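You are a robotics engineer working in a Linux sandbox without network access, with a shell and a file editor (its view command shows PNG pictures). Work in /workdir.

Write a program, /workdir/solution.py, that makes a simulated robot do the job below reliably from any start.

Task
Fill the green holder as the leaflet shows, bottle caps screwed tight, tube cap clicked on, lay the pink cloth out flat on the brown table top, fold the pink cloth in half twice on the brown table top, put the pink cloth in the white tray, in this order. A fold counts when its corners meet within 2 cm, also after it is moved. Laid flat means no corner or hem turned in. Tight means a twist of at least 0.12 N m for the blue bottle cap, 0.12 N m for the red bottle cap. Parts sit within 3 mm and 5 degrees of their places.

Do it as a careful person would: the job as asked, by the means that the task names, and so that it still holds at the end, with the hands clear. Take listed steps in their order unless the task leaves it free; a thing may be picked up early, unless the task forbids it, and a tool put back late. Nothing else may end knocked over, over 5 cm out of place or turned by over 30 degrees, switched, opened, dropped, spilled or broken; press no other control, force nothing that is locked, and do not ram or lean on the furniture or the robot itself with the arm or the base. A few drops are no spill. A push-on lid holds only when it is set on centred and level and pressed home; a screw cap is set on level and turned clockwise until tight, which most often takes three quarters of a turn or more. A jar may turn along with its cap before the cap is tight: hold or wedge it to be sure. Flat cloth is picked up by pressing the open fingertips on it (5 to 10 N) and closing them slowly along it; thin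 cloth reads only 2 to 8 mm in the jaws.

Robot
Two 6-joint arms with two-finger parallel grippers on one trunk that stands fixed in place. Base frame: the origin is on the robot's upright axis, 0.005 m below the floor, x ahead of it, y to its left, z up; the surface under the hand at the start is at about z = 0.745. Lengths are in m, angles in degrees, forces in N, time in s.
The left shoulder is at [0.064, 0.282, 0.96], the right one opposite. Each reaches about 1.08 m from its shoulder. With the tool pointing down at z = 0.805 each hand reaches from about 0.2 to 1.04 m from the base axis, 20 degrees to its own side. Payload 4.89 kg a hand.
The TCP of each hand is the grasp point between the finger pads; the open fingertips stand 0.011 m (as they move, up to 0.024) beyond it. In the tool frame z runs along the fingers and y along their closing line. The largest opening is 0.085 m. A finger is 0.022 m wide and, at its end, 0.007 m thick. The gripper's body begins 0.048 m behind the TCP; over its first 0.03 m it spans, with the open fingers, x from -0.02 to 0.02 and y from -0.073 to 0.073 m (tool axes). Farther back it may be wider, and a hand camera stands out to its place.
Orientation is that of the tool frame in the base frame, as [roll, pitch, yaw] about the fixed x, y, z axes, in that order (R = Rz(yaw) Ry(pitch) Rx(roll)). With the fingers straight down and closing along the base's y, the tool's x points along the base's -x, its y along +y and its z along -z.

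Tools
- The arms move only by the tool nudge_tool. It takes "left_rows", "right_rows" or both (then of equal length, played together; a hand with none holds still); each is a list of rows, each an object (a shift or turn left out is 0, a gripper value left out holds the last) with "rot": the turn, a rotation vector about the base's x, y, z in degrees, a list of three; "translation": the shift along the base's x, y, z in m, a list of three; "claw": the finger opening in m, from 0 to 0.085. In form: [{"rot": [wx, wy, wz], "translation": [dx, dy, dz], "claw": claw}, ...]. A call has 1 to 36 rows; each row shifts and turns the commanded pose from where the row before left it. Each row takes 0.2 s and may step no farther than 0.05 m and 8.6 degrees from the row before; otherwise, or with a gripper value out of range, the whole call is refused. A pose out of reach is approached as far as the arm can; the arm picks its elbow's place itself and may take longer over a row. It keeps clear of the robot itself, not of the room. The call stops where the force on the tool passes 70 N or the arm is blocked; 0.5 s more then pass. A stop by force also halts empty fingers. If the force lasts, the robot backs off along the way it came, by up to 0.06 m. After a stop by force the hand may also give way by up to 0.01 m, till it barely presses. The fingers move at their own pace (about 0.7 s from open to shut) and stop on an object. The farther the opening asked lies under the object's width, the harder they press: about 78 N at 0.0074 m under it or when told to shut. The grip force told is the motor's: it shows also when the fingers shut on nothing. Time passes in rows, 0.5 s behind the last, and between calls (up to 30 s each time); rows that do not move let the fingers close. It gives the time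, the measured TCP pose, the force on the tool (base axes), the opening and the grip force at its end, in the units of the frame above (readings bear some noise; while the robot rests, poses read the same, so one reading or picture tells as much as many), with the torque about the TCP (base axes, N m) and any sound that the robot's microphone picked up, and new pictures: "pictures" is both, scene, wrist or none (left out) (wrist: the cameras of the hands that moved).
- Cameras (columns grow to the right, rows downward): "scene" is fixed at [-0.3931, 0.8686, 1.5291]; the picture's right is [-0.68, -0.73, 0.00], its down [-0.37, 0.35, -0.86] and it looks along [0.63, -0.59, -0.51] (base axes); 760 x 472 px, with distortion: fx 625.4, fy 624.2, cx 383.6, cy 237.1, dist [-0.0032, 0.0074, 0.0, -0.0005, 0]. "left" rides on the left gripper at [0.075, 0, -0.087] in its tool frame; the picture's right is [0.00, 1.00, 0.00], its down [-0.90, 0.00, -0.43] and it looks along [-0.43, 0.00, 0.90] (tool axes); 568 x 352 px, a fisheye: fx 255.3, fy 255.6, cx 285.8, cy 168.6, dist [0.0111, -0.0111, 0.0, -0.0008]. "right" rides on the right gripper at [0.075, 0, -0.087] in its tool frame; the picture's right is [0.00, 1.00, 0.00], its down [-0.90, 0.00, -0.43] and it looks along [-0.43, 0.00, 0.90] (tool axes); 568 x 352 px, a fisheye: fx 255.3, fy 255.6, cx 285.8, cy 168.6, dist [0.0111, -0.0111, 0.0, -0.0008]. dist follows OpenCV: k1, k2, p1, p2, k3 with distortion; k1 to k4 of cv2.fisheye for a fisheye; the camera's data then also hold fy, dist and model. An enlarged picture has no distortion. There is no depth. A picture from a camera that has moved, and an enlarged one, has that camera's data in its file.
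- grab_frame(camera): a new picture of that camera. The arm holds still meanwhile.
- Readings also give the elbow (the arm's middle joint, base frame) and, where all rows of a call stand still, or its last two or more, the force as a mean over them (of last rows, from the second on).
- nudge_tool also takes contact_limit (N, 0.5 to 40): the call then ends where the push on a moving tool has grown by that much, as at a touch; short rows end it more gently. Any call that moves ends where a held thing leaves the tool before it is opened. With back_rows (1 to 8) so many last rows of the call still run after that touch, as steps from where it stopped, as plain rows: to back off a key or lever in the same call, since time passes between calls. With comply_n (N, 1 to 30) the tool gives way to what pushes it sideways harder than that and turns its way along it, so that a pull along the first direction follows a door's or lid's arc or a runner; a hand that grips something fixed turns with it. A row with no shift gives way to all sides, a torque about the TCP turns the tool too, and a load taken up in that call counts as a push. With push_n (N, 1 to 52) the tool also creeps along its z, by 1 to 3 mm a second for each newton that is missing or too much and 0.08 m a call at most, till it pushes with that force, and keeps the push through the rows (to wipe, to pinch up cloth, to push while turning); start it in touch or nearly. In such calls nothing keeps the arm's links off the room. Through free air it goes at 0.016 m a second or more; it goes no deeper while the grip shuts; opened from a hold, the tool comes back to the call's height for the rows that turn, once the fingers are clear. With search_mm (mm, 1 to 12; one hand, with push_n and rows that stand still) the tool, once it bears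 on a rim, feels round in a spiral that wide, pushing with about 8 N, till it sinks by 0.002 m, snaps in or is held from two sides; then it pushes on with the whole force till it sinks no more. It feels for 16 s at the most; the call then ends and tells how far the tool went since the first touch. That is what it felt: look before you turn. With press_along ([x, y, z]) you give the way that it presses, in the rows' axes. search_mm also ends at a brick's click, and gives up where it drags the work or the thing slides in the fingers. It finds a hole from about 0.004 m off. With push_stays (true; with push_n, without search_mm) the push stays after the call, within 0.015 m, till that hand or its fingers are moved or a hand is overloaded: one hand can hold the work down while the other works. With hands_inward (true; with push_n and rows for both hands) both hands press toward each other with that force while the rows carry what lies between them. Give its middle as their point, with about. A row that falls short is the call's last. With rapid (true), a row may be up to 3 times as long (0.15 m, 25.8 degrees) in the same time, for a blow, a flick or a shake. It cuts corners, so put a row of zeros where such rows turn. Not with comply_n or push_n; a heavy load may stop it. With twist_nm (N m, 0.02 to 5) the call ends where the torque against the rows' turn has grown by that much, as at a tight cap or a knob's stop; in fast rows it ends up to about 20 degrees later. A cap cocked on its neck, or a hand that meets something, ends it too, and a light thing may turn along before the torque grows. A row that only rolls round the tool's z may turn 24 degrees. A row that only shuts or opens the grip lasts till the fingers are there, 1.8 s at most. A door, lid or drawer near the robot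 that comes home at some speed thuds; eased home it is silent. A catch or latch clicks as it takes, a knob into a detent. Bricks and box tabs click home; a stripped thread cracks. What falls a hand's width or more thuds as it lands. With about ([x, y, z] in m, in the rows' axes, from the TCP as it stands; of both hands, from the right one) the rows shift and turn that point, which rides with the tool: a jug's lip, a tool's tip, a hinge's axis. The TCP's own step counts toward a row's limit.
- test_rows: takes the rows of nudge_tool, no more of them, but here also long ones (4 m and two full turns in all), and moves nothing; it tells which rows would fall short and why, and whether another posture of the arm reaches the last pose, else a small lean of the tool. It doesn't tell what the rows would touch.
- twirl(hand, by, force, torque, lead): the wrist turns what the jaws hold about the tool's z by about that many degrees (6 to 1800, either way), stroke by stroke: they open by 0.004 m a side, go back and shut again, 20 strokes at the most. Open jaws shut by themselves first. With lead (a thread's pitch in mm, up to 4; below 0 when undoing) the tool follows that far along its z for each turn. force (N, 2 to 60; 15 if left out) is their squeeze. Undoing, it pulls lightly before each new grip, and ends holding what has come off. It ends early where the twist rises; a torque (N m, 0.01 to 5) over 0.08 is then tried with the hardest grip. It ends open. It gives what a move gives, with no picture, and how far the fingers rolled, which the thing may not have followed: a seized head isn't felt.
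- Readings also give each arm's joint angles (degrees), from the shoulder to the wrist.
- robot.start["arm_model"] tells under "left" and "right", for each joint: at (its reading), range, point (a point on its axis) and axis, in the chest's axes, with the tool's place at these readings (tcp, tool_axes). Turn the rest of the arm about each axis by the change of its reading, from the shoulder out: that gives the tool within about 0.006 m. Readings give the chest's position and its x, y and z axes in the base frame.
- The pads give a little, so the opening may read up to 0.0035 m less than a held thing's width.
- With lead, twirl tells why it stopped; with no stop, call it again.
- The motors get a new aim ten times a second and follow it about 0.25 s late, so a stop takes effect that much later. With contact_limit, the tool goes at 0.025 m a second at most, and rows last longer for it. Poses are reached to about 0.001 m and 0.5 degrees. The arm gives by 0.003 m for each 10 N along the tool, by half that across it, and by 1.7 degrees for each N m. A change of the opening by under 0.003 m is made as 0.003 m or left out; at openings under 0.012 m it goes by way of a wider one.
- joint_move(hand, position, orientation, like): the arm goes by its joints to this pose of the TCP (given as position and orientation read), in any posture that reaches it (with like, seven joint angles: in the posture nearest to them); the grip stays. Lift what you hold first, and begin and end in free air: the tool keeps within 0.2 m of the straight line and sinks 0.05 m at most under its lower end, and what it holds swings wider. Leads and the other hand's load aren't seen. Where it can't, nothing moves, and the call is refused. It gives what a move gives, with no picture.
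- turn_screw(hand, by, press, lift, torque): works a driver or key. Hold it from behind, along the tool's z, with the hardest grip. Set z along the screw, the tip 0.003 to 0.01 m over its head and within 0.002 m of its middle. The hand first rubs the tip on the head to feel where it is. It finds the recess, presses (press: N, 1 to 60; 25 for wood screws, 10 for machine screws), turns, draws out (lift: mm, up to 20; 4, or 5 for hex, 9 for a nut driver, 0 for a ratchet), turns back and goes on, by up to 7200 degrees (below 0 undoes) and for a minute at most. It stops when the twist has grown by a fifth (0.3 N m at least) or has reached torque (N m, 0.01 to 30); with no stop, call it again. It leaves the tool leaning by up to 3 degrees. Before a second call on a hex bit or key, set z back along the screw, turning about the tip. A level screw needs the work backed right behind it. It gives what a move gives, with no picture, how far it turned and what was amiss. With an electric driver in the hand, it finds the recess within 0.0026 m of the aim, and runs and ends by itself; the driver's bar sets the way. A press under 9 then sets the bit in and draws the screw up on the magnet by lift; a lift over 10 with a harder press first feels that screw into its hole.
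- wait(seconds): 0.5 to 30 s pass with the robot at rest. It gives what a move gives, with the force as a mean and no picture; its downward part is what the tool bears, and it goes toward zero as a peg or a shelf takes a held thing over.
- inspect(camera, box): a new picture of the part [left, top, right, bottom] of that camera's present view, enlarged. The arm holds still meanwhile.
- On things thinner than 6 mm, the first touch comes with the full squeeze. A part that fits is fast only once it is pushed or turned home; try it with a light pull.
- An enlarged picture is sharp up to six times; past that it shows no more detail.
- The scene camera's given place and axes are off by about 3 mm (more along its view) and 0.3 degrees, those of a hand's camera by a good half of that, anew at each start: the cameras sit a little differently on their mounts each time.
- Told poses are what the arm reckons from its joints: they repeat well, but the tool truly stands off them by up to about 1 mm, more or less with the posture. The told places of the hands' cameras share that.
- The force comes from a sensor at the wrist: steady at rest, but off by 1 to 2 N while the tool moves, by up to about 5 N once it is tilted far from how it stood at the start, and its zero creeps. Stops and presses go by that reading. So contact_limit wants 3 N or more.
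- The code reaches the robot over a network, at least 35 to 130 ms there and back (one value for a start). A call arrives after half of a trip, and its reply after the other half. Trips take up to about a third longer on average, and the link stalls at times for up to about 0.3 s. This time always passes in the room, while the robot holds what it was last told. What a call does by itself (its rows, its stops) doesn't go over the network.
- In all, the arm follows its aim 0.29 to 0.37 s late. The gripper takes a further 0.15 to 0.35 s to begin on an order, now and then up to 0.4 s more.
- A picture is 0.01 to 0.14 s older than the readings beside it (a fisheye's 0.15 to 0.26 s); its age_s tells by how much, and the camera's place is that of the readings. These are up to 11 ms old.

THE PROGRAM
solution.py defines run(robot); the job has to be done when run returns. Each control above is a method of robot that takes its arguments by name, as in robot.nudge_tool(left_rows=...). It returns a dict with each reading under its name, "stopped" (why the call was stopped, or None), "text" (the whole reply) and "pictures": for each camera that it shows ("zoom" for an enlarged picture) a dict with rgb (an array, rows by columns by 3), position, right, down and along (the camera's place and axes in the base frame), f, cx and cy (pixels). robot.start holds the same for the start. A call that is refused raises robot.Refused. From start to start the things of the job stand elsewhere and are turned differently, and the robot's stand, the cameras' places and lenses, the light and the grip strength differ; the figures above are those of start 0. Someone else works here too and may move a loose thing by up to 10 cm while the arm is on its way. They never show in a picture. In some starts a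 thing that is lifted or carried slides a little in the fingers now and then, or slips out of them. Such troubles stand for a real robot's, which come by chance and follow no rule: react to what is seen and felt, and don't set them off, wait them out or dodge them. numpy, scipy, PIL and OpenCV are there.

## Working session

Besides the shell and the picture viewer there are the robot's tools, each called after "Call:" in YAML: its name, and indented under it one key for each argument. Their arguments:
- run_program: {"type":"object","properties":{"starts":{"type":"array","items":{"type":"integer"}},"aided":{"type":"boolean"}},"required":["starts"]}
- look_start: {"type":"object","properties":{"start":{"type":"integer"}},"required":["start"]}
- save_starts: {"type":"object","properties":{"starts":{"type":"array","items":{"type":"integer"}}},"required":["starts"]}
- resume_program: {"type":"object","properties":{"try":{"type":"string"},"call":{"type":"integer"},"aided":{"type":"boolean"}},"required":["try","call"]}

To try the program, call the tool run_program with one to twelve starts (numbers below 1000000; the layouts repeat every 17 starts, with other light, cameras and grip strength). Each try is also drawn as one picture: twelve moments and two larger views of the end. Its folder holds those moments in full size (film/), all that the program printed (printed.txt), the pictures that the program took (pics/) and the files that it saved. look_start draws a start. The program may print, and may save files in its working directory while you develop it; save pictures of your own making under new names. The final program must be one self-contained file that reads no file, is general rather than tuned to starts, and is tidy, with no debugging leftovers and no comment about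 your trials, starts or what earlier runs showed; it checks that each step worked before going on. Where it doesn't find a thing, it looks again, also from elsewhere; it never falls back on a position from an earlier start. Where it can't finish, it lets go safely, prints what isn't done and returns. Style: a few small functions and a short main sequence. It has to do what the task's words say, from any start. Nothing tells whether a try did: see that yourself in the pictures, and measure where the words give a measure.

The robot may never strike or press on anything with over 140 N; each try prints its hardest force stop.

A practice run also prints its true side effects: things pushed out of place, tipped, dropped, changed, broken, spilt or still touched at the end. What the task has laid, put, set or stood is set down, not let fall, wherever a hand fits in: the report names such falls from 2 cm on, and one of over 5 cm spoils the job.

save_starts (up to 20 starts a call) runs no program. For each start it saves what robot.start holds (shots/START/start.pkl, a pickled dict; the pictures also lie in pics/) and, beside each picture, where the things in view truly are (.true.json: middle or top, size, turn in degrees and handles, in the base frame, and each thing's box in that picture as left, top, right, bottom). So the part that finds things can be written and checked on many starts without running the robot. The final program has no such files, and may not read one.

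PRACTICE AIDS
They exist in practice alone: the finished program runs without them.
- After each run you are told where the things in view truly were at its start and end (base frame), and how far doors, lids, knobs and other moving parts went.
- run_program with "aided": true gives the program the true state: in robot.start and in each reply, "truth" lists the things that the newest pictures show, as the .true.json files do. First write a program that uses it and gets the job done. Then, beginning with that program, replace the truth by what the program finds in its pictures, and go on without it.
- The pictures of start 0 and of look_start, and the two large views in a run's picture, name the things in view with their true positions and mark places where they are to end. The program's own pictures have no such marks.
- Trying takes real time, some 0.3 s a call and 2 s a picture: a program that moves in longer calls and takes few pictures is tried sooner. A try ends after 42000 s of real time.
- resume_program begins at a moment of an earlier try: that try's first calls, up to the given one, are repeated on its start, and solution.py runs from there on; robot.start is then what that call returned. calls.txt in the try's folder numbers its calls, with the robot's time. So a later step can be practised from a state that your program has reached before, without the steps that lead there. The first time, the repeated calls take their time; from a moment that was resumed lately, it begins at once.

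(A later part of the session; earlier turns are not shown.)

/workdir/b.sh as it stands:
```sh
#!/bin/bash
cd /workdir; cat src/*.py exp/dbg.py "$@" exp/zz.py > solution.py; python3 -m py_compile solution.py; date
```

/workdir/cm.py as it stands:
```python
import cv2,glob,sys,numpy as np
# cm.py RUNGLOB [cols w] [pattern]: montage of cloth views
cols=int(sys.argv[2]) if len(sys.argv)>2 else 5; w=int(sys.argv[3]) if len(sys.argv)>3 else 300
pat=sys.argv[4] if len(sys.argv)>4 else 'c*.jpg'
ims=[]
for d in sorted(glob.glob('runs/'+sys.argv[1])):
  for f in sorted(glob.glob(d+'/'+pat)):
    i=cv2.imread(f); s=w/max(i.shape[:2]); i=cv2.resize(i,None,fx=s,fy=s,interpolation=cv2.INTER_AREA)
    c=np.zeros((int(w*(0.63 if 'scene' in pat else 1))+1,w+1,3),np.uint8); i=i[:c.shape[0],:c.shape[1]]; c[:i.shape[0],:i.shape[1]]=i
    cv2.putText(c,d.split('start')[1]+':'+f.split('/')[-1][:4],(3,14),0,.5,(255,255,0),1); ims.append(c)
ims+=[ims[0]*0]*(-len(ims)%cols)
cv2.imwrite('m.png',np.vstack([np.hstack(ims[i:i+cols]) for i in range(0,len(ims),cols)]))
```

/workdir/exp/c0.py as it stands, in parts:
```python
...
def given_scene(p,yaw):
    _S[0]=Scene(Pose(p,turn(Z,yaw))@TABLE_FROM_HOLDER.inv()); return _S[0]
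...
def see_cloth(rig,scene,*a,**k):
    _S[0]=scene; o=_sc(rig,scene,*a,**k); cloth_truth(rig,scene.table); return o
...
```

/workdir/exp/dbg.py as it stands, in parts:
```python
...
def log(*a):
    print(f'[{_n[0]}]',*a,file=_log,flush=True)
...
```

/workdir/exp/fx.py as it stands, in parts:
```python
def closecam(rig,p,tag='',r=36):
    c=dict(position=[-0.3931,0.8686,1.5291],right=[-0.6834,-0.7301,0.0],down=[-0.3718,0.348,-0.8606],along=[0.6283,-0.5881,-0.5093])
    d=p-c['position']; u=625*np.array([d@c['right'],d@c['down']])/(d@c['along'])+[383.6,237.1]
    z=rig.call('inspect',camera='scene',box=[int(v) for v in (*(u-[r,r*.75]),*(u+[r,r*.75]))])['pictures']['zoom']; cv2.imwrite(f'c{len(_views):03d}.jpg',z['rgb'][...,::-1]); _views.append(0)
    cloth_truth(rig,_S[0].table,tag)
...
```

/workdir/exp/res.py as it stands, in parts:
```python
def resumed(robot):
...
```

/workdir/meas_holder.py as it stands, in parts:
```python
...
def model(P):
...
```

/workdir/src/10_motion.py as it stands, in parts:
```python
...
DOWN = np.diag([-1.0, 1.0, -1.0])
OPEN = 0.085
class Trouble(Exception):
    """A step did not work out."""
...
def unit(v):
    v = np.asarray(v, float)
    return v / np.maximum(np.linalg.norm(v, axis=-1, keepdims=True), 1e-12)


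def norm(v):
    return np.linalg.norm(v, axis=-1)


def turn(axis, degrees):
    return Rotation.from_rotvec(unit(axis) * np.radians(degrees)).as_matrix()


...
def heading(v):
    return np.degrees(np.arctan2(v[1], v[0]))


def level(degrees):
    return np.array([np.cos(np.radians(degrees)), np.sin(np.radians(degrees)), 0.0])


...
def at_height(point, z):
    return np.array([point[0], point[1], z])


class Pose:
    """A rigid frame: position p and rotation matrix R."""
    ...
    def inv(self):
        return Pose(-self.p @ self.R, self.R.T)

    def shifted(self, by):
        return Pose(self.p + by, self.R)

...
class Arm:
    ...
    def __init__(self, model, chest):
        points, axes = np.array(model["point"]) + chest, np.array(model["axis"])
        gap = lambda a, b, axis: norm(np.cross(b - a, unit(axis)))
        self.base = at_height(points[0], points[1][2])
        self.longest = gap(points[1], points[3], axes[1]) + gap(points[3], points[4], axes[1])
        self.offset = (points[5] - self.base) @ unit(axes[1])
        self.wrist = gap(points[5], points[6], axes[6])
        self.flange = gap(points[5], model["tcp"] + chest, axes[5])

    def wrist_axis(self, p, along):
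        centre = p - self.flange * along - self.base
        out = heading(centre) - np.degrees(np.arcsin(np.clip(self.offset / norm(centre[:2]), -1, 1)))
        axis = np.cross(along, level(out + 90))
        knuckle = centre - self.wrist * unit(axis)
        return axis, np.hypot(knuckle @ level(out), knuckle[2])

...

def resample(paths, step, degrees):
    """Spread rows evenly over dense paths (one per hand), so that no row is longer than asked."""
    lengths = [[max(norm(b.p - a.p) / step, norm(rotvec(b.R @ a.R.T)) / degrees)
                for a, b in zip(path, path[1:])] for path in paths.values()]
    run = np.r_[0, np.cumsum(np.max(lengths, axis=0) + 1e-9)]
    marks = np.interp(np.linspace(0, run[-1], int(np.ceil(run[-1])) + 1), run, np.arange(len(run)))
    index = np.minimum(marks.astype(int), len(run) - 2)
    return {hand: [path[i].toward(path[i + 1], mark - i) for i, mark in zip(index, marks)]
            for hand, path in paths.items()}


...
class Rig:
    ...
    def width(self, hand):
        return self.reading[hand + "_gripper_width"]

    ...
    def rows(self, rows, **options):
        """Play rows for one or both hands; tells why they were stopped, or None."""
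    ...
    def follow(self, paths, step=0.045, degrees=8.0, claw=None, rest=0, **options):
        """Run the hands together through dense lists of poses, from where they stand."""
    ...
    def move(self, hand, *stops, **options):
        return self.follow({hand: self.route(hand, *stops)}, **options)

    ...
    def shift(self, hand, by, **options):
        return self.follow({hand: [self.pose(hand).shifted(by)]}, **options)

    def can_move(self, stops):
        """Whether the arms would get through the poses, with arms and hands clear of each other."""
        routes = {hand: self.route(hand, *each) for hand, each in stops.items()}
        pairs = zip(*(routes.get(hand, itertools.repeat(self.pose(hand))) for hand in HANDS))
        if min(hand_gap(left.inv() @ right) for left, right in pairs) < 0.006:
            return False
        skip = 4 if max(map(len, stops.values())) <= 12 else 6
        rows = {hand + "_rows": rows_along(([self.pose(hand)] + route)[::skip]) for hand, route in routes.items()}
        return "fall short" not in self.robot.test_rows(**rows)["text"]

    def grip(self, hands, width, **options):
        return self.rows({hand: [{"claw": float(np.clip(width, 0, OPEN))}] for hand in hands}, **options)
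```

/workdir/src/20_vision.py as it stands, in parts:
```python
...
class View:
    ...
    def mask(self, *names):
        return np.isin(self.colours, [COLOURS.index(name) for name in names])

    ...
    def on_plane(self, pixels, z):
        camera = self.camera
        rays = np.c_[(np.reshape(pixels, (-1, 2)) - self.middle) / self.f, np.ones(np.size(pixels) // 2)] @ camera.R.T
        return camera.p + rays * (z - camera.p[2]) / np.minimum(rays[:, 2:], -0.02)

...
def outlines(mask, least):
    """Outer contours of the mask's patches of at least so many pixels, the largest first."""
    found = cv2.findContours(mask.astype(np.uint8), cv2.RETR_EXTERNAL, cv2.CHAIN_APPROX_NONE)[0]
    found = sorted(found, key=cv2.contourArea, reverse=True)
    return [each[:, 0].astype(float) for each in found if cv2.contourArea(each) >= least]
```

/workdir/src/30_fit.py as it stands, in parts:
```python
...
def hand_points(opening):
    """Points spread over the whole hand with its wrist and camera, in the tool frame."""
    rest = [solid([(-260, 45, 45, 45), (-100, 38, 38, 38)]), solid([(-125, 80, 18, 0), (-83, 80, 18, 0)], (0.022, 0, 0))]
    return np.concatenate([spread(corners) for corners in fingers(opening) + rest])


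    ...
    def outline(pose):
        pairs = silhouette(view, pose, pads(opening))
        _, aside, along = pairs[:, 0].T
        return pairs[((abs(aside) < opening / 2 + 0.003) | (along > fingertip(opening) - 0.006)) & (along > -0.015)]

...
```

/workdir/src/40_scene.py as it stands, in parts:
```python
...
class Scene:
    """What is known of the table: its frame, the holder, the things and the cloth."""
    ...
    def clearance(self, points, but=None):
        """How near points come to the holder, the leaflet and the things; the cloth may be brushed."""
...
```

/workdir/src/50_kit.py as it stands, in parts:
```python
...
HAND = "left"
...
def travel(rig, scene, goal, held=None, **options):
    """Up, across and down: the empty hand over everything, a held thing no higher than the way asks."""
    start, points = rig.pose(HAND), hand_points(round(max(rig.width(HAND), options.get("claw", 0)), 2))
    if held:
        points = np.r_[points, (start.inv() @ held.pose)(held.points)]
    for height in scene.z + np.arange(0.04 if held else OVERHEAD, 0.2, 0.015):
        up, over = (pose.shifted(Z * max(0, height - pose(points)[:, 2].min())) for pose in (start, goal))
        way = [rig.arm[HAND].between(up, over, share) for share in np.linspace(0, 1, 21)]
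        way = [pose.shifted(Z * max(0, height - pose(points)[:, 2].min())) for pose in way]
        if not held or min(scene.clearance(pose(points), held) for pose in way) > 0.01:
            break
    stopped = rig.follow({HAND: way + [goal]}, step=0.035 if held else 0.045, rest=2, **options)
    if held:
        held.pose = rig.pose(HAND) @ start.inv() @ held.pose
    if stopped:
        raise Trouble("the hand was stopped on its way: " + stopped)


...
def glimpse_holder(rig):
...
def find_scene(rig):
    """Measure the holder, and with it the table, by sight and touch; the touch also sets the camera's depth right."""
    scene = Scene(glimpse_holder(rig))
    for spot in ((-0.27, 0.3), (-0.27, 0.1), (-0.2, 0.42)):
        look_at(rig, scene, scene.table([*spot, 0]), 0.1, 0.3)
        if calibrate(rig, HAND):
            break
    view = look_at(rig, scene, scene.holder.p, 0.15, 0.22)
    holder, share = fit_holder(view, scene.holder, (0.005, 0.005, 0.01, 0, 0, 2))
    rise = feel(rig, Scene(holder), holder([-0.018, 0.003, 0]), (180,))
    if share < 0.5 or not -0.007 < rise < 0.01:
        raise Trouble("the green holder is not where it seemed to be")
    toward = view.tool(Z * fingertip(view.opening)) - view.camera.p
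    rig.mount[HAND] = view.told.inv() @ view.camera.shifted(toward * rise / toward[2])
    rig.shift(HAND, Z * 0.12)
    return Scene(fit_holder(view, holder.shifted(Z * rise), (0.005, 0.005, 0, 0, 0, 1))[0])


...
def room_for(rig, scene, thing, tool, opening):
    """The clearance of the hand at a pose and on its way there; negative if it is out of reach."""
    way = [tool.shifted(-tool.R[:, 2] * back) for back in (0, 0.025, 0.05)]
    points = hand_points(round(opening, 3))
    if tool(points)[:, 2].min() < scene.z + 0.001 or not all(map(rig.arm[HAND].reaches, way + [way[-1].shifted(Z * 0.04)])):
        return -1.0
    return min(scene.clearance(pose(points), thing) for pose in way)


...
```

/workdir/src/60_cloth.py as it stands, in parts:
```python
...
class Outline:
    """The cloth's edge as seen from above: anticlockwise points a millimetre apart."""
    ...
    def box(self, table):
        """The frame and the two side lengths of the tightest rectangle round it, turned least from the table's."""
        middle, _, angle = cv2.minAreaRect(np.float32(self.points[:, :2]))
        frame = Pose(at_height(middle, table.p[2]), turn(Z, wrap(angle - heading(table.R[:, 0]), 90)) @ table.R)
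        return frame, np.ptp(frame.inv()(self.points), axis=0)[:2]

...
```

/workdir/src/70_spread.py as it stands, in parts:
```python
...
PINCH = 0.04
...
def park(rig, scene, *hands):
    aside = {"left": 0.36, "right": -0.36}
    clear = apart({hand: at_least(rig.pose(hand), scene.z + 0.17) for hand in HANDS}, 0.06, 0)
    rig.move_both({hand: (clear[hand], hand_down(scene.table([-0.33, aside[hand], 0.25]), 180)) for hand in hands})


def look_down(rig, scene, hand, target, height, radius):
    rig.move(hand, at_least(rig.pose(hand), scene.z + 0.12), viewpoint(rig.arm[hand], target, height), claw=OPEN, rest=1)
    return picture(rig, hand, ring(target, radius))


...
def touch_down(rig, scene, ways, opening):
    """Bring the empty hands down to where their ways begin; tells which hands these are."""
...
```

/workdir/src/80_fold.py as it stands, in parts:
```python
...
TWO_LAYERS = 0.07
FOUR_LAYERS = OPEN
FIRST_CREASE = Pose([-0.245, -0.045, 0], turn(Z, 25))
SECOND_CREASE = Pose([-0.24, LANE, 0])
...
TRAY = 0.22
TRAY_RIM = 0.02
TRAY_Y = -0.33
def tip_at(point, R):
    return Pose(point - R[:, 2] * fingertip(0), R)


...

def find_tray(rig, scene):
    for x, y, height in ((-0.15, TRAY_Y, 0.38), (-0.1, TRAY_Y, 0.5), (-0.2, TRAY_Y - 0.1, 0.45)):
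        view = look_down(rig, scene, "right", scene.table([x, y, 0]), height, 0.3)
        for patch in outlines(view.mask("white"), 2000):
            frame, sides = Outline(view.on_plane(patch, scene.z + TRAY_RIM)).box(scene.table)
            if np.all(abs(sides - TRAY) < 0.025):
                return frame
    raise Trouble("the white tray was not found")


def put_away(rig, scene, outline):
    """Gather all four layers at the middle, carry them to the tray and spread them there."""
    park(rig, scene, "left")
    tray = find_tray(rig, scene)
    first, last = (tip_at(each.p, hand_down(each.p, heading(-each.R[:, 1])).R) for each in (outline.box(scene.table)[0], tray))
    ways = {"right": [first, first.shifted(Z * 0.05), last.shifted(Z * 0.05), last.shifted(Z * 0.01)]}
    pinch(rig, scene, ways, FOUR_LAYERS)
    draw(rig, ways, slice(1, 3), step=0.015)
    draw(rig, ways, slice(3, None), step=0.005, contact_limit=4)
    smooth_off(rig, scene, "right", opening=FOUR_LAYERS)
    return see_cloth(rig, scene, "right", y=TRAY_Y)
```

View /workdir/start0/pics/000_scene.png

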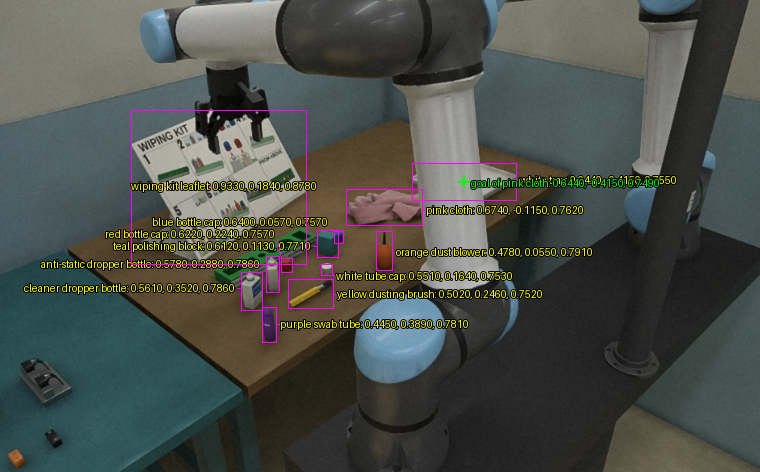

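```bash
cd /workdir && python3 - <<'E'
import re
p='src/10_motion.py'; s=open(p).read()
old=s[s.index('    def wrist_axis(self, p, along):'):s.index('def resample')]
new='''    def wrist_links(self, p, along):
        """The axis of the middle wrist joint, and the three wrist joints' places up to the forearm's end."""
        centre = p - self.flange * along
        out = centre - self.base
        across = level(heading(out) + 90 - np.degrees(np.arcsin(np.clip(self.offset / norm(out[:2]), -1, 1))))
        axis = np.cross(along, across)
        return axis, centre - np.cumsum([0 * Z, self.wrist * unit(axis), self.offset * across], axis=0)

    def wrist_points(self, pose):
        """Points all round the wrist's housings."""
        joints = self.wrist_links(pose.p, pose.R[:, 2])[1]
        line = np.linspace(joints[:-1], joints[1:], 5).reshape(-1, 1, 3)
        return (line + 0.062 * unit(list(itertools.product((-1, 0, 1), repeat=3)))).reshape(-1, 3)

    def roll(self, pose):
        back = -self.wrist_links(pose.p, pose.R[:, 2])[0]
        return np.degrees(np.arctan2(np.cross(back, pose.R[:, 0]) @ pose.R[:, 2], back @ pose.R[:, 0]))

    def reaches(self, pose):
        """Whether the pose is in reach, with the wrist short of the wall at the table's right end."""
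        axis, joints = self.wrist_links(pose.p, pose.R[:, 2])
        if self.table and self.table.inv()(joints)[:, 1].min() < -0.515:
            return False
        return 0.25 < norm(joints[2] - self.base) < self.longest - 0.006 and norm(axis) > 0.35 and abs(self.roll(pose)) < 171

    def within_reach(self, pose):
        """The pose, drawn toward the arm's base if it lies too far out."""
        for _ in range(3):
            excess = norm(self.wrist_links(pose.p, pose.R[:, 2])[1][2] - self.base) - self.longest + 0.004
            if excess > 0:
                pose = pose.shifted(unit(at_height(self.base - pose.p, 0)) * excess)
        return pose

    def between(self, start, end, share):
        """A pose on the way from start to end that keeps the wrist roll inside its range."""
        p = start.p + (end.p - start.p) * share
        along = unit(start.R[:, 2] * (1 - share) + end.R[:, 2] * share)
        roll = self.roll(start) * (1 - share) + self.roll(end) * share
        x = turn(along, roll) @ -unit(self.wrist_links(p, along)[0])
        return Pose(p, np.c_[x, np.cross(along, x), along])


'''
s=s.replace(old,new)
s=s.replace('''        self.flange = gap(points[5], model["tcp"] + chest, axes[5])
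''','''        self.flange = gap(points[5], model["tcp"] + chest, axes[5])
        self.table = None
''')
s=s.replace('''        return "fall short" not in self.robot.test_rows(**rows)["text"]
''','''        try:
            return "fall short" not in self.robot.test_rows(**rows)["text"]
        except self.robot.Refused:
            return False
''')
open(p,'w').write(s)
p='src/50_kit.py'; s=open(p).read()
s=s.replace('''    return min(scene.clearance(pose(points), thing) for pose in way)
''','''    return min(scene.clearance(np.r_[pose(points), rig.arm[HAND].wrist_points(pose)], thing) for pose in way)
''')
s=s.replace('''        if not held or min(scene.clearance(pose(points), held) for pose in way) > 0.01:''','''        if not held or min(scene.clearance(np.r_[pose(points), arm.wrist_points(pose)], held) for pose in way) > 0.01:''')
s=s.replace('''    start, points = rig.pose(HAND), hand_points(round(max(rig.width(HAND), options.get("claw", 0)), 2))
''','''    arm, start = rig.arm[HAND], rig.pose(HAND)
    points = hand_points(round(max(rig.width(HAND), options.get("claw", 0)), 2))
''').replace("way = [rig.arm[HAND].between(up, over, share)","way = [arm.between(up, over, share)")
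s=s.replace('''    scene = Scene(glimpse_holder(rig))
''','''    scene = Scene(glimpse_holder(rig))
    rig.arm["right"].table = scene.table
    park(rig, scene, "right")
''')
open(p,'w').write(s)
p='src/80_fold.py'; s=open(p).read()
s=s[:s.index('def find_tray')]+'''def find_tray(rig, scene):
    for x, height in ((-0.15, 0.38), (-0.1, 0.5), (-0.22, 0.5)):
        view = look_down(rig, scene, "right", scene.table([x, TRAY_Y, 0]), height, height * 0.8)
        for patch in outlines(view.mask("white"), 2000):
            frame, sides = Outline(view.on_plane(patch, scene.z + TRAY_RIM)).box(scene.table)
            if np.all(abs(sides - TRAY) < 0.025):
                return frame
    raise Trouble("the white tray was not found")


def scooping(rig, frame, y, z):
    """The right hand with its shut fingertips at a place in a frame, laid back toward the right as far as it can be."""
    for lean in range(SCOOP_LEAN, -30, -3):
        pose = frame @ Pose([0, y, z], turn(X, lean)) @ tip_at(0 * Z, DOWN)
        if rig.arm["right"].reaches(pose):
            return pose
    raise Trouble("the hand cannot get at the white tray")


def scoop(rig, scene, outline):
    """Slide one finger under the stack's right side and shut the jaws on all four layers."""
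    frame, sides = outline.box(scene.table)
    y = -sides[1] / 2 - 0.002
    rig.move("right", scooping(rig, frame, y, 0.12), scooping(rig, frame, y, 0.033), claw=PINCH)
    rig.shift("right", -Z * 0.02, step=0.003, contact_limit=3)
    rig.follow({"right": [rig.pose("right").shifted(frame.R @ (0, by, 0.001)) for by in (0, 0.05)]}, step=0.006)
    rig.rows({"right": [{"claw": PINCH * share} for share in (2 / 3, 1 / 3, 0)] + [{}] * 3})
    return scooping(rig, frame, y + 0.012, 0.04)


def put_away(rig, scene):
    """Draw the folded cloth over the tray's rim and let it down inside."""
    park(rig, scene, "left")
    tray = find_tray(rig, scene)
    lifted = scoop(rig, scene, see_cloth(rig, scene, "right"))
    way = [lifted] + [scooping(rig, tray, y, z) for y, z in ((0.13, 0.042), (0.06, 0.042), (0, 0.032), (-0.047, 0.014))]
    draw(rig, {"right": way}, slice(None), step=0.014, degrees=4)
    rig.grip(["right"], rig.width("right") + 0.016)
    rig.move("right", scooping(rig, tray, -0.075, 0.035), scooping(rig, tray, -0.075, 0.09), step=0.01, degrees=4)
    return see_cloth(rig, scene, "right", y=TRAY_Y)
'''
s=s.replace("FOUR_LAYERS = OPEN\n","SCOOP_LEAN = 48\n")
open(p,'w').write(s)
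E
cat > exp/f8.py <<'E'
_d2=draw
def draw(rig,ways,part,**k):
    try: return _d2(rig,ways,part,**k)
    finally: closecam(rig,np.mean([rig.pose(h).p for h in ways],axis=0)-Z*.03,'drawn',50)
def run(robot):
    rig=resumed(robot); scene=given_scene([0.7647,-0.0732,0.745],5); rig.arm['right'].table=scene.table
    o=put_away(rig,scene); log(o.box(scene.table)[1],scene.table.inv()(o.box(scene.table)[0].p)); closecam(rig,o.centre,'',40)
E
./b.sh exp/k0.py exp/c0.py exp/res.py exp/fx.py exp/f8.py
```

```text
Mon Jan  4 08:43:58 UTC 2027
```

Call:
resume_program:
  try: "runs/040_start0"
  call: 180
  aided: true

```text
start 0: the program ran to its end; ended at 283 s after 17 calls; force stops 0; side effects: none; picture: runs/043_start0/film.png
truly, at the start (base frame, m): cleaner dropper bottle middle [0.561, 0.352, 0.786], turned 115.0 degrees; anti-static dropper bottle middle [0.578, 0.288, 0.786], turned 144.0 degrees; yellow dusting brush middle [0.502, 0.246, 0.752], turned 94.0 degrees; purple swab tube middle [0.445, 0.389, 0.781], turned -179.0 degrees; orange dust blower middle [0.478, 0.055, 0.791], turned 39.0 degrees; teal polishing block middle [0.612, 0.113, 0.771], turned -70.0 degrees; blue bottle cap middle [0.64, 0.057, 0.757], turned 42.0 degrees; red bottle cap middle [0.622, 0.224, 0.757], turned -147.0 degrees; white tube cap middle [0.551, 0.164, 0.753], turned -112.0 degrees; pink cloth middle [0.674, -0.115, 0.762], its own corners [[0.675, -0.05, 0.746], [0.745, -0.127, 0.746], [0.755, -0.22, 0.746], [0.593, -0.125, 0.746]], 31% lying open; brown table top top [0.764, -0.073, 0.745], turned -85.0 degrees; tray top [0.644, -0.415, 0.749], turned -85.0 degrees; white tray middle [0.644, -0.415, 0.755], turned -85.0 degrees; wiping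 kit leaflet middle [0.933, 0.184, 0.878], turned -72.0 degrees
truly, at the end (base frame, m): cleaner dropper bottle middle [0.561, 0.352, 0.786], turned 115.0 degrees; anti-static dropper bottle middle [0.578, 0.288, 0.786], turned 144.0 degrees; yellow dusting brush middle [0.502, 0.246, 0.752], turned 94.0 degrees; purple swab tube middle [0.445, 0.389, 0.781], turned -179.0 degrees; orange dust blower middle [0.489, 0.067, 0.764], turned 4.0 degrees; teal polishing block middle [0.612, 0.113, 0.771], turned -70.0 degrees; blue bottle cap middle [0.64, 0.057, 0.757], turned 42.0 degrees; red bottle cap middle [0.622, 0.224, 0.757], turned -147.0 degrees; white tube cap middle [0.551, 0.164, 0.753], turned -112.0 degrees; pink cloth middle [0.647, -0.43, 0.758], its own corners [[0.701, -0.346, 0.753], [0.693, -0.348, 0.75], [0.711, -0.364, 0.759], [0.717, -0.363, 0.76]], 25% lying open; brown table top top [0.764, -0.073, 0.745], turned -85.0 degrees; tray top [0.644, -0.415, 0.749], turned -85.0 degrees; white tray middle [0.644, -0.415, 0.755], turned -85.0 degrees
```

```bash
cd /workdir && cut -c1-250 runs/043_start0/log.txt; python3 cm.py '043*' 4 380
```

```text
[1]     t=250.8 w=5 nudge  l:[0.4045, 0.2563, 0.9949] [-179.5, 0.1, -179.9] F[0.2, 0.3, 0.9] T[-0.03, 0.02, 0.01] w0.0847 g0.1 
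[2]     t=252.9 w=6 nudge  r:[0.7062, -0.4148, 1.0275] [-180.0, -8.6, 179.9] F[0.1, 0.0, -0.1] T[0.0, 0.03, 0.0] w0.0847 g0.0 
[4]     t=255.5 w=9 nudge  r:[0.6677, -0.107, 1.0283] [-180.0, -8.6, 179.9] F[0.6, -0.4, -0.1] T[0.06, 0.08, 0.0] w0.0847 g0.2 
[5] OUTLINE v 1 area 0.255 edges [] [([-0.269, 0.065], 91, 2.5, [146, 147]), ([-0.118, -0.089], 94, 1.3, [142, 151]), ([-0.271, -0.084], 97, 2.1, [151, 147]), ([-0.122, 0.064], 95, 0.9, [145, 21])]
[5] CLOTH  [[-0.124, 0.055, 0.002], [-0.134, 0.051, 0.001], [-0.122, 0.057, 0.011], [-0.119, 0.049, 0.013]] 0.25 0.768
[6]     t=258.2 w=12 nudge  r:[0.5801, -0.2006, 0.7949] [131.7, 0.1, -175.5] F[-0.1, -0.9, 0.3] T[0.0, -0.07, 0.0] w0.04 g0.1 
[7]     t=260.3 w=14 nudge {'contact_limit': 3} r:[0.5802, -0.2005, 0.7796] [131.9, 0.1, -175.5] F[0.2, -0.4, 1.5] T[-0.03, -0.16, -0.06] w0.04 g0.1 ["stopped in row 7 (right hand): the force on the tool changed by as much as was asked; the commanded
[8]     t=262.9 w=20 nudge  r:[0.5757, -0.1506, 0.7804] [131.8, 0.1, -175.5] F[-1.1, -1.1, 0.0] T[0.03, -0.17, -0.1] w0.04 g0.3 
[9]     t=270.4 w=52 nudge  r:[0.5757, -0.1506, 0.7805] [131.8, 0.1, -175.5] F[-0.8, -1.1, 0.1] T[0.05, -0.14, -0.07] w0.0041 g11.8 
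[10]     t=276.2 w=81 nudge  r:[0.6494, -0.4645, 0.7848] [167.8, 0.2, -174.8] F[-0.3, 3.7, 6.2] T[0.18, -0.1, 0.03] w0.0049 g16.8 
[11] CLOTH drawn [[-0.087, -0.264, 0.008], [-0.095, -0.265, 0.005], [-0.087, -0.264, 0.017], [-0.079, -0.273, 0.017]] 0.22 0.798
[12]     t=278.5 w=93 nudge  r:[0.6497, -0.4649, 0.7855] [167.7, 0.3, -174.7] F[-0.6, -0.3, -0.3] T[0.04, -0.09, -0.01] w0.0212 g0.1 
[13]     t=281.0 w=100 nudge  r:[0.6502, -0.4901, 0.857] [174.3, -0.3, -175.1] F[-0.1, -0.1, -0.4] T[0.02, -0.04, -0.01] w0.0212 g0.1 
[14]     t=283.0 w=101 nudge  r:[0.6951, -0.4152, 1.0279] [-179.8, -8.6, -179.8] F[0.1, -0.2, -0.3] T[0.02, 0.0, -0.01] w0.0847 g0.0 
[15] OUTLINE v 3 area 0.254 edges [] [([-0.223, -0.274], 96, 1.6, [146, 138]), ([-0.084, -0.426], 97, 2.3, [144, 107]), ([-0.209, -0.422], 109, 1.8, [26, 148]), ([-0.09, -0.263], 123, 0.5, [138, 21]), ([-0.072, -0.291], 139, 0.2, [21, 142])]
[15] CLOTH  [[-0.087, -0.266, 0.008], [-0.095, -0.268, 0.005], [-0.079, -0.285, 0.014], [-0.073, -0.285, 0.015]] 0.25 0.784
[15] [0.1529 0.1677] [-0.1469 -0.3474  0.    ]
[16] CLOTH  [[-0.087, -0.266, 0.008], [-0.095, -0.268, 0.005], [-0.079, -0.285, 0.014], [-0.073, -0.285, 0.015]] 0.25 0.784
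```

View /workdir/m.png

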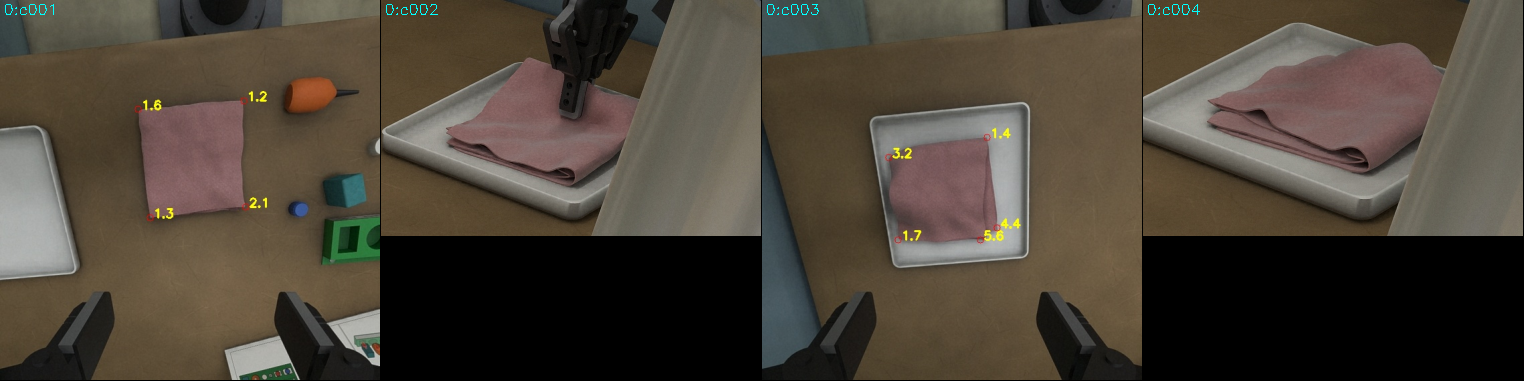

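```bash
cd /workdir && python3 - <<'E'
p='src/80_fold.py'; s=open(p).read()
s=s.replace("for by in (0, 0.05)]","for by in (0, 0.028)]")
s=s.replace("((0.13, 0.042), (0.06, 0.042), (0, 0.032), (-0.047, 0.014))","((0.13, 0.042), (0.06, 0.044), (0, 0.04), (-0.035, 0.032))")
s=s.replace('''    rig.grip(["right"], rig.width("right") + 0.016)
    rig.move("right", scooping(rig, tray, -0.075, 0.035), scooping(rig, tray, -0.075, 0.09), step=0.01, degrees=4)
''','''    rig.grip(["right"], PINCH)
    rig.shift("right", Z * 0.06, step=0.01)
''')
open(p,'w').write(s)
E
./b.sh exp/k0.py exp/c0.py exp/res.py exp/fx.py exp/f8.py
```

```text
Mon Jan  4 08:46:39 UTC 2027
```

Call:
resume_program:
  try: "runs/040_start0"
  call: 180
  aided: true

```text
start 0: the program ran to its end; ended at 276 s after 17 calls; force stops 0; side effects: none; picture: runs/044_start0/film.png
truly, at the start (base frame, m): cleaner dropper bottle middle [0.561, 0.352, 0.786], turned 115.0 degrees; anti-static dropper bottle middle [0.578, 0.288, 0.786], turned 144.0 degrees; yellow dusting brush middle [0.502, 0.246, 0.752], turned 94.0 degrees; purple swab tube middle [0.445, 0.389, 0.781], turned -179.0 degrees; orange dust blower middle [0.478, 0.055, 0.791], turned 39.0 degrees; teal polishing block middle [0.612, 0.113, 0.771], turned -70.0 degrees; blue bottle cap middle [0.64, 0.057, 0.757], turned 42.0 degrees; red bottle cap middle [0.622, 0.224, 0.757], turned -147.0 degrees; white tube cap middle [0.551, 0.164, 0.753], turned -112.0 degrees; pink cloth middle [0.674, -0.115, 0.762], its own corners [[0.675, -0.05, 0.746], [0.745, -0.127, 0.746], [0.755, -0.22, 0.746], [0.593, -0.125, 0.746]], 31% lying open; brown table top top [0.764, -0.073, 0.745], turned -85.0 degrees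; tray top [0.644, -0.415, 0.749], turned -85.0 degrees; white tray middle [0.644, -0.415, 0.755], turned -85.0 degrees; wiping kit leaflet middle [0.933, 0.184, 0.878], turned -72.0 degrees
truly, at the end (base frame, m): cleaner dropper bottle middle [0.561, 0.352, 0.786], turned 115.0 degrees; anti-static dropper bottle middle [0.578, 0.288, 0.786], turned 144.0 degrees; yellow dusting brush middle [0.502, 0.246, 0.752], turned 94.0 degrees; purple swab tube middle [0.445, 0.389, 0.781], turned -179.0 degrees; orange dust blower middle [0.489, 0.067, 0.764], turned 4.0 degrees; teal polishing block middle [0.612, 0.113, 0.771], turned -70.0 degrees; blue bottle cap middle [0.64, 0.057, 0.757], turned 42.0 degrees; red bottle cap middle [0.622, 0.224, 0.757], turned -147.0 degrees; white tube cap middle [0.551, 0.164, 0.753], turned -112.0 degrees; pink cloth middle [0.635, -0.364, 0.758], its own corners [[0.593, -0.239, 0.748], [0.591, -0.245, 0.746], [0.714, -0.33, 0.759], [0.72, -0.329, 0.758]], 34% lying open; brown table top top [0.764, -0.073, 0.745], turned -85.0 degrees; tray top [0.644, -0.415, 0.749], turned -85.0 degrees; white tray middle [0.644, -0.415, 0.755], turned -85.0 degrees
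```

```bash
cd /workdir && cut -c1-200 runs/044_start0/log.txt | tail -n +5; python3 cm.py '044*' 4 380
```

```text
[5] CLOTH  [[-0.124, 0.055, 0.002], [-0.134, 0.051, 0.001], [-0.122, 0.057, 0.011], [-0.119, 0.049, 0.013]] 0.25 0.768
[6]     t=258.2 w=12 nudge  r:[0.5805, -0.1997, 0.7944] [131.6, 0.1, -175.0] F[-0.4, -0.8, 0.2] T[-0.01, -0.1, -0.04] w0.04 g0.1 
[7]     t=260.2 w=14 nudge {'contact_limit': 3} r:[0.5801, -0.1999, 0.7796] [131.8, 0.0, -175.0] F[-0.6, -0.7, 0.8] T[0.13, -0.13, -0.05] w0.04 g0.1 ["stopped in row 7 (right hand): the force on the t
[8]     t=262.0 w=17 nudge  r:[0.5779, -0.1717, 0.7803] [131.8, 0.0, -175.0] F[-0.5, -1.2, 0.1] T[0.03, -0.12, -0.04] w0.04 g0.1 
[9]     t=265.1 w=28 nudge  r:[0.5779, -0.1718, 0.7803] [131.8, 0.1, -175.0] F[-0.3, -0.9, 0.1] T[-0.01, -0.11, -0.01] w0.002 g77.6 
[10]     t=270.4 w=53 nudge  r:[0.6479, -0.4538, 0.8014] [165.2, 0.0, -175.0] F[0.1, -0.2, 0.2] T[0.11, 0.01, 0.01] w0.002 g77.6 
[11] CLOTH drawn [[-0.185, -0.15, 0.003], [-0.188, -0.156, 0.001], [-0.073, -0.251, 0.014], [-0.068, -0.251, 0.013]] 0.32 0.794
[12]     t=272.0 w=62 nudge  r:[0.6476, -0.4539, 0.801] [165.2, 0.1, -175.0] F[0.4, -0.2, 0.0] T[0.01, 0.04, 0.02] w0.04 g0.0 
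[13]     t=274.2 w=68 nudge  r:[0.6473, -0.4539, 0.8613] [165.2, 0.1, -175.0] F[0.2, -0.2, -0.4] T[0.03, -0.01, 0.02] w0.04 g0.1 
[14]     t=276.1 w=70 nudge  r:[0.695, -0.4156, 1.0281] [-180.0, -8.6, 179.7] F[0.5, 0.4, -0.5] T[-0.06, 0.07, 0.01] w0.0853 g0.1 
[15] OUTLINE v 3 area 0.343 edges [] [([-0.186, -0.143], 87, 2.4, [110, 144]), ([-0.063, -0.221], 85, 2.5, [143, 26]), ([-0.076, -0.392], 96, 1.6, [144, 99]), ([-0.252, -0.231], 126, 0.9, [171, 109]),
[15] CLOTH  [[-0.185, -0.15, 0.003], [-0.188, -0.156, 0.001], [-0.073, -0.251, 0.014], [-0.067, -0.251, 0.013]] 0.34 0.781
[15] [0.1867 0.2409] [-0.1604 -0.2679  0.    ]
[16] CLOTH  [[-0.185, -0.15, 0.003], [-0.188, -0.156, 0.001], [-0.073, -0.251, 0.014], [-0.067, -0.251, 0.013]] 0.34 0.781
```

View /workdir/m.png

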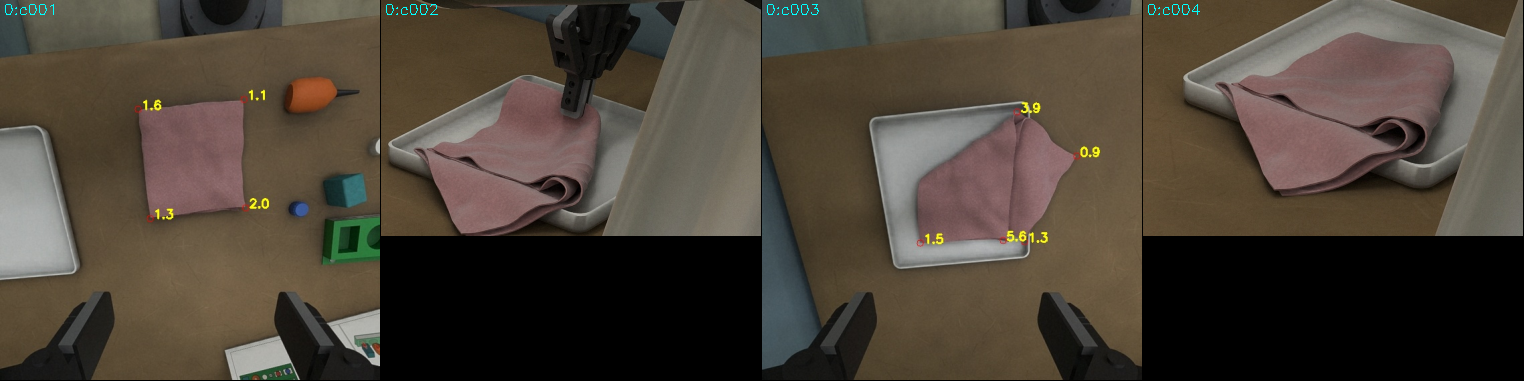

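```bash
cd /workdir && python3 - <<'E'
p='src/80_fold.py'; s=open(p).read()
s=s[:s.index('def scooping')]+'''def over(rig, frame, y, z):
    """The right hand with its shut fingertips at a place in a frame, leaning a little to the right where it can."""
    for lean in range(6, -30, -3):
        pose = frame @ Pose([0, y, z], turn(X, lean)) @ tip_at(0 * Z, DOWN)
        if rig.arm["right"].reaches(pose):
            return pose
    raise Trouble("the hand cannot get at the white tray")


def pinning(rig, frame, opening):
    """Work the jaws so that the inner finger stays where it presses on the stack."""
    widths = np.linspace(rig.width("right"), max(opening, 0.005), 7)
    shift = {"translation": (frame.R[:, 1] * (widths[0] - widths[1]) / 2).tolist()}
    rows = [{**shift, "claw": float(width)} for width in (*widths[2:], opening)]
    rig.rows({"right": [{}] * 3 + [{"claw": float(widths[1])}] + rows + [{}] * 2}, push_n=6)


def put_away(rig, scene):
    """Gather the right side of the stack, draw it over the tray's rim and let it down inside."""
    park(rig, scene, "left")
    tray = find_tray(rig, scene)
    stack, sides = see_cloth(rig, scene, "right").box(scene.table)
    y = 0.013 - sides[1] / 2
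    ways = {"right": [over(rig, stack, y, 0.002), over(rig, stack, y + 0.005, 0.04)]
            + [over(rig, tray, *place) for place in ((0.13, 0.042), (0.04, 0.042), (-0.025, 0.03), (-0.042, 0.008))]}
    touch_down(rig, scene, ways, BITE)
    pinning(rig, stack, 0)
    draw(rig, ways, slice(1, None), step=0.014, claw=0)
    pinning(rig, tray, BITE)
    rig.shift("right", Z * 0.06, step=0.01)
    return see_cloth(rig, scene, "right", y=TRAY_Y)
'''
s=s.replace("SCOOP_LEAN = 48\n","BITE = 0.036\n")
open(p,'w').write(s)
E
cat >> exp/f8.py <<'E'
_pn=pinning
def pinning(rig,*a):
    _pn(rig,*a); closecam(rig,rig.pose('right').p-Z*.02,'pin',36)
E
./b.sh exp/k0.py exp/c0.py exp/res.py exp/fx.py exp/f8.py
```

```text
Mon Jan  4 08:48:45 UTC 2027
```

Call:
resume_program:
  try: "runs/040_start0"
  call: 180
  aided: true

```text
start 0: the program ran to its end; ended at 278 s after 18 calls; force stops 0; side effects: none; picture: runs/045_start0/film.png
truly, at the start (base frame, m): cleaner dropper bottle middle [0.561, 0.352, 0.786], turned 115.0 degrees; anti-static dropper bottle middle [0.578, 0.288, 0.786], turned 144.0 degrees; yellow dusting brush middle [0.502, 0.246, 0.752], turned 94.0 degrees; purple swab tube middle [0.445, 0.389, 0.781], turned -179.0 degrees; orange dust blower middle [0.478, 0.055, 0.791], turned 39.0 degrees; teal polishing block middle [0.612, 0.113, 0.771], turned -70.0 degrees; blue bottle cap middle [0.64, 0.057, 0.757], turned 42.0 degrees; red bottle cap middle [0.622, 0.224, 0.757], turned -147.0 degrees; white tube cap middle [0.551, 0.164, 0.753], turned -112.0 degrees; pink cloth middle [0.674, -0.115, 0.762], its own corners [[0.675, -0.05, 0.746], [0.745, -0.127, 0.746], [0.755, -0.22, 0.746], [0.593, -0.125, 0.746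]], 31% lying open; brown table top top [0.764, -0.073, 0.745], turned -85.0 degrees; tray top [0.644, -0.415, 0.749], turned -85.0 degrees; white tray middle [0.644, -0.415, 0.755], turned -85.0 degrees; wiping kit leaflet middle [0.933, 0.184, 0.878], turned -72.0 degrees
truly, at the end (base frame, m): cleaner dropper bottle middle [0.561, 0.352, 0.786], turned 115.0 degrees; anti-static dropper bottle middle [0.578, 0.288, 0.786], turned 144.0 degrees; yellow dusting brush middle [0.502, 0.246, 0.752], turned 94.0 degrees; purple swab tube middle [0.445, 0.389, 0.781], turned -179.0 degrees; orange dust blower middle [0.489, 0.067, 0.764], turned 4.0 degrees; teal polishing block middle [0.612, 0.113, 0.771], turned -70.0 degrees; blue bottle cap middle [0.64, 0.057, 0.757], turned 42.0 degrees; red bottle cap middle [0.622, 0.224, 0.757], turned -147.0 degrees; white tube cap middle [0.551, 0.164, 0.753], turned -112.0 degrees; pink cloth middle [0.631, -0.374, 0.756], its own corners [[0.586, -0.252, 0.747], [0.583, -0.256, 0.746], [0.708, -0.333, 0.757], [0.714, -0.334, 0.755]], 34% lying open; brown table top top [0.764, -0.073, 0.745], turned -85.0 degrees; tray top [0.644, -0.415, 0.749], turned -85.0 degrees; white tray middle [0.644, -0.415, 0.755], turned -85.0 degrees
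```

```bash
cd /workdir && cut -c1-200 runs/045_start0/log.txt | tail -n +5; python3 cm.py '045*' 3 400
```

```text
[5] CLOTH  [[-0.124, 0.055, 0.002], [-0.134, 0.051, 0.001], [-0.122, 0.057, 0.011], [-0.119, 0.049, 0.013]] 0.25 0.768
[6]     t=257.6 w=11 nudge  r:[0.578, -0.1702, 0.8023] [173.9, -0.2, -175.1] F[0.0, 0.5, 0.3] T[-0.09, -0.03, 0.01] w0.036 g0.1 
[7]     t=259.7 w=16 nudge {'contact_limit': 8} r:[0.577, -0.1695, 0.7719] [174.1, 0.3, -175.5] F[0.5, 0.4, 0.0] T[-0.07, 0.07, 0.02] w0.036 g0.1 
[8]     t=264.1 w=39 nudge {'push_n': 6} r:[0.5762, -0.1534, 0.7754] [173.8, 0.5, -175.4] F[0.7, 2.2, 5.5] T[0.08, 0.05, -0.03] w0.002 g78.0 
[9] CLOTH pin [[-0.123, 0.055, 0.003], [-0.133, 0.052, 0.001], [-0.123, 0.055, 0.012], [-0.116, 0.048, 0.012]] 0.24 0.779
[10]     t=270.2 w=67 nudge  r:[0.6478, -0.4567, 0.7781] [174.0, -0.3, -175.1] F[-2.7, 5.2, 12.0] T[0.13, 0.22, -0.03] w0.002 g77.4 
[10] FORCE [array([-2.7,  5.2, 12. ])]
[11] CLOTH drawn [[-0.195, -0.161, 0.003], [-0.197, -0.165, 0.001], [-0.08, -0.251, 0.013], [-0.073, -0.252, 0.011]] 0.32 0.784
[12]     t=273.6 w=90 nudge {'push_n': 6} r:[0.6492, -0.473, 0.772] [173.7, -0.3, -175.1] F[-0.9, 3.4, 7.0] T[0.15, 0.13, 0.01] w0.0368 g1.7 
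[13] CLOTH pin [[-0.195, -0.162, 0.002], [-0.197, -0.166, 0.001], [-0.079, -0.254, 0.012], [-0.073, -0.255, 0.01]] 0.34 0.782
[14]     t=275.8 w=97 nudge  r:[0.6485, -0.4733, 0.8292] [174.0, 0.0, -175.1] F[0.4, -0.1, 0.3] T[0.02, 0.02, 0.0] w0.036 g0.0 
[15]     t=277.8 w=99 nudge  r:[0.6958, -0.4155, 1.0282] [-179.7, -8.8, 180.0] F[0.3, -0.3, 0.0] T[0.05, 0.05, -0.01] w0.0847 g0.0 
[16] OUTLINE v 5 area 0.338 edges [] [([-0.075, -0.399], 93, 1.4, [144, 103]), ([-0.192, -0.157], 102, 2.1, [107, 141]), ([-0.257, -0.243], 124, 0.9, [167, 108]), ([-0.08, -0.229], 132, 0.2, [139, 21]
[16] CLOTH  [[-0.194, -0.163, 0.002], [-0.197, -0.166, 0.001], [-0.079, -0.254, 0.012], [-0.073, -0.255, 0.01]] 0.34 0.779
[16] [0.1646 0.2655] [-0.143  -0.2825  0.    ]
[17] CLOTH  [[-0.194, -0.163, 0.002], [-0.197, -0.166, 0.001], [-0.079, -0.254, 0.012], [-0.073, -0.255, 0.01]] 0.34 0.779
```

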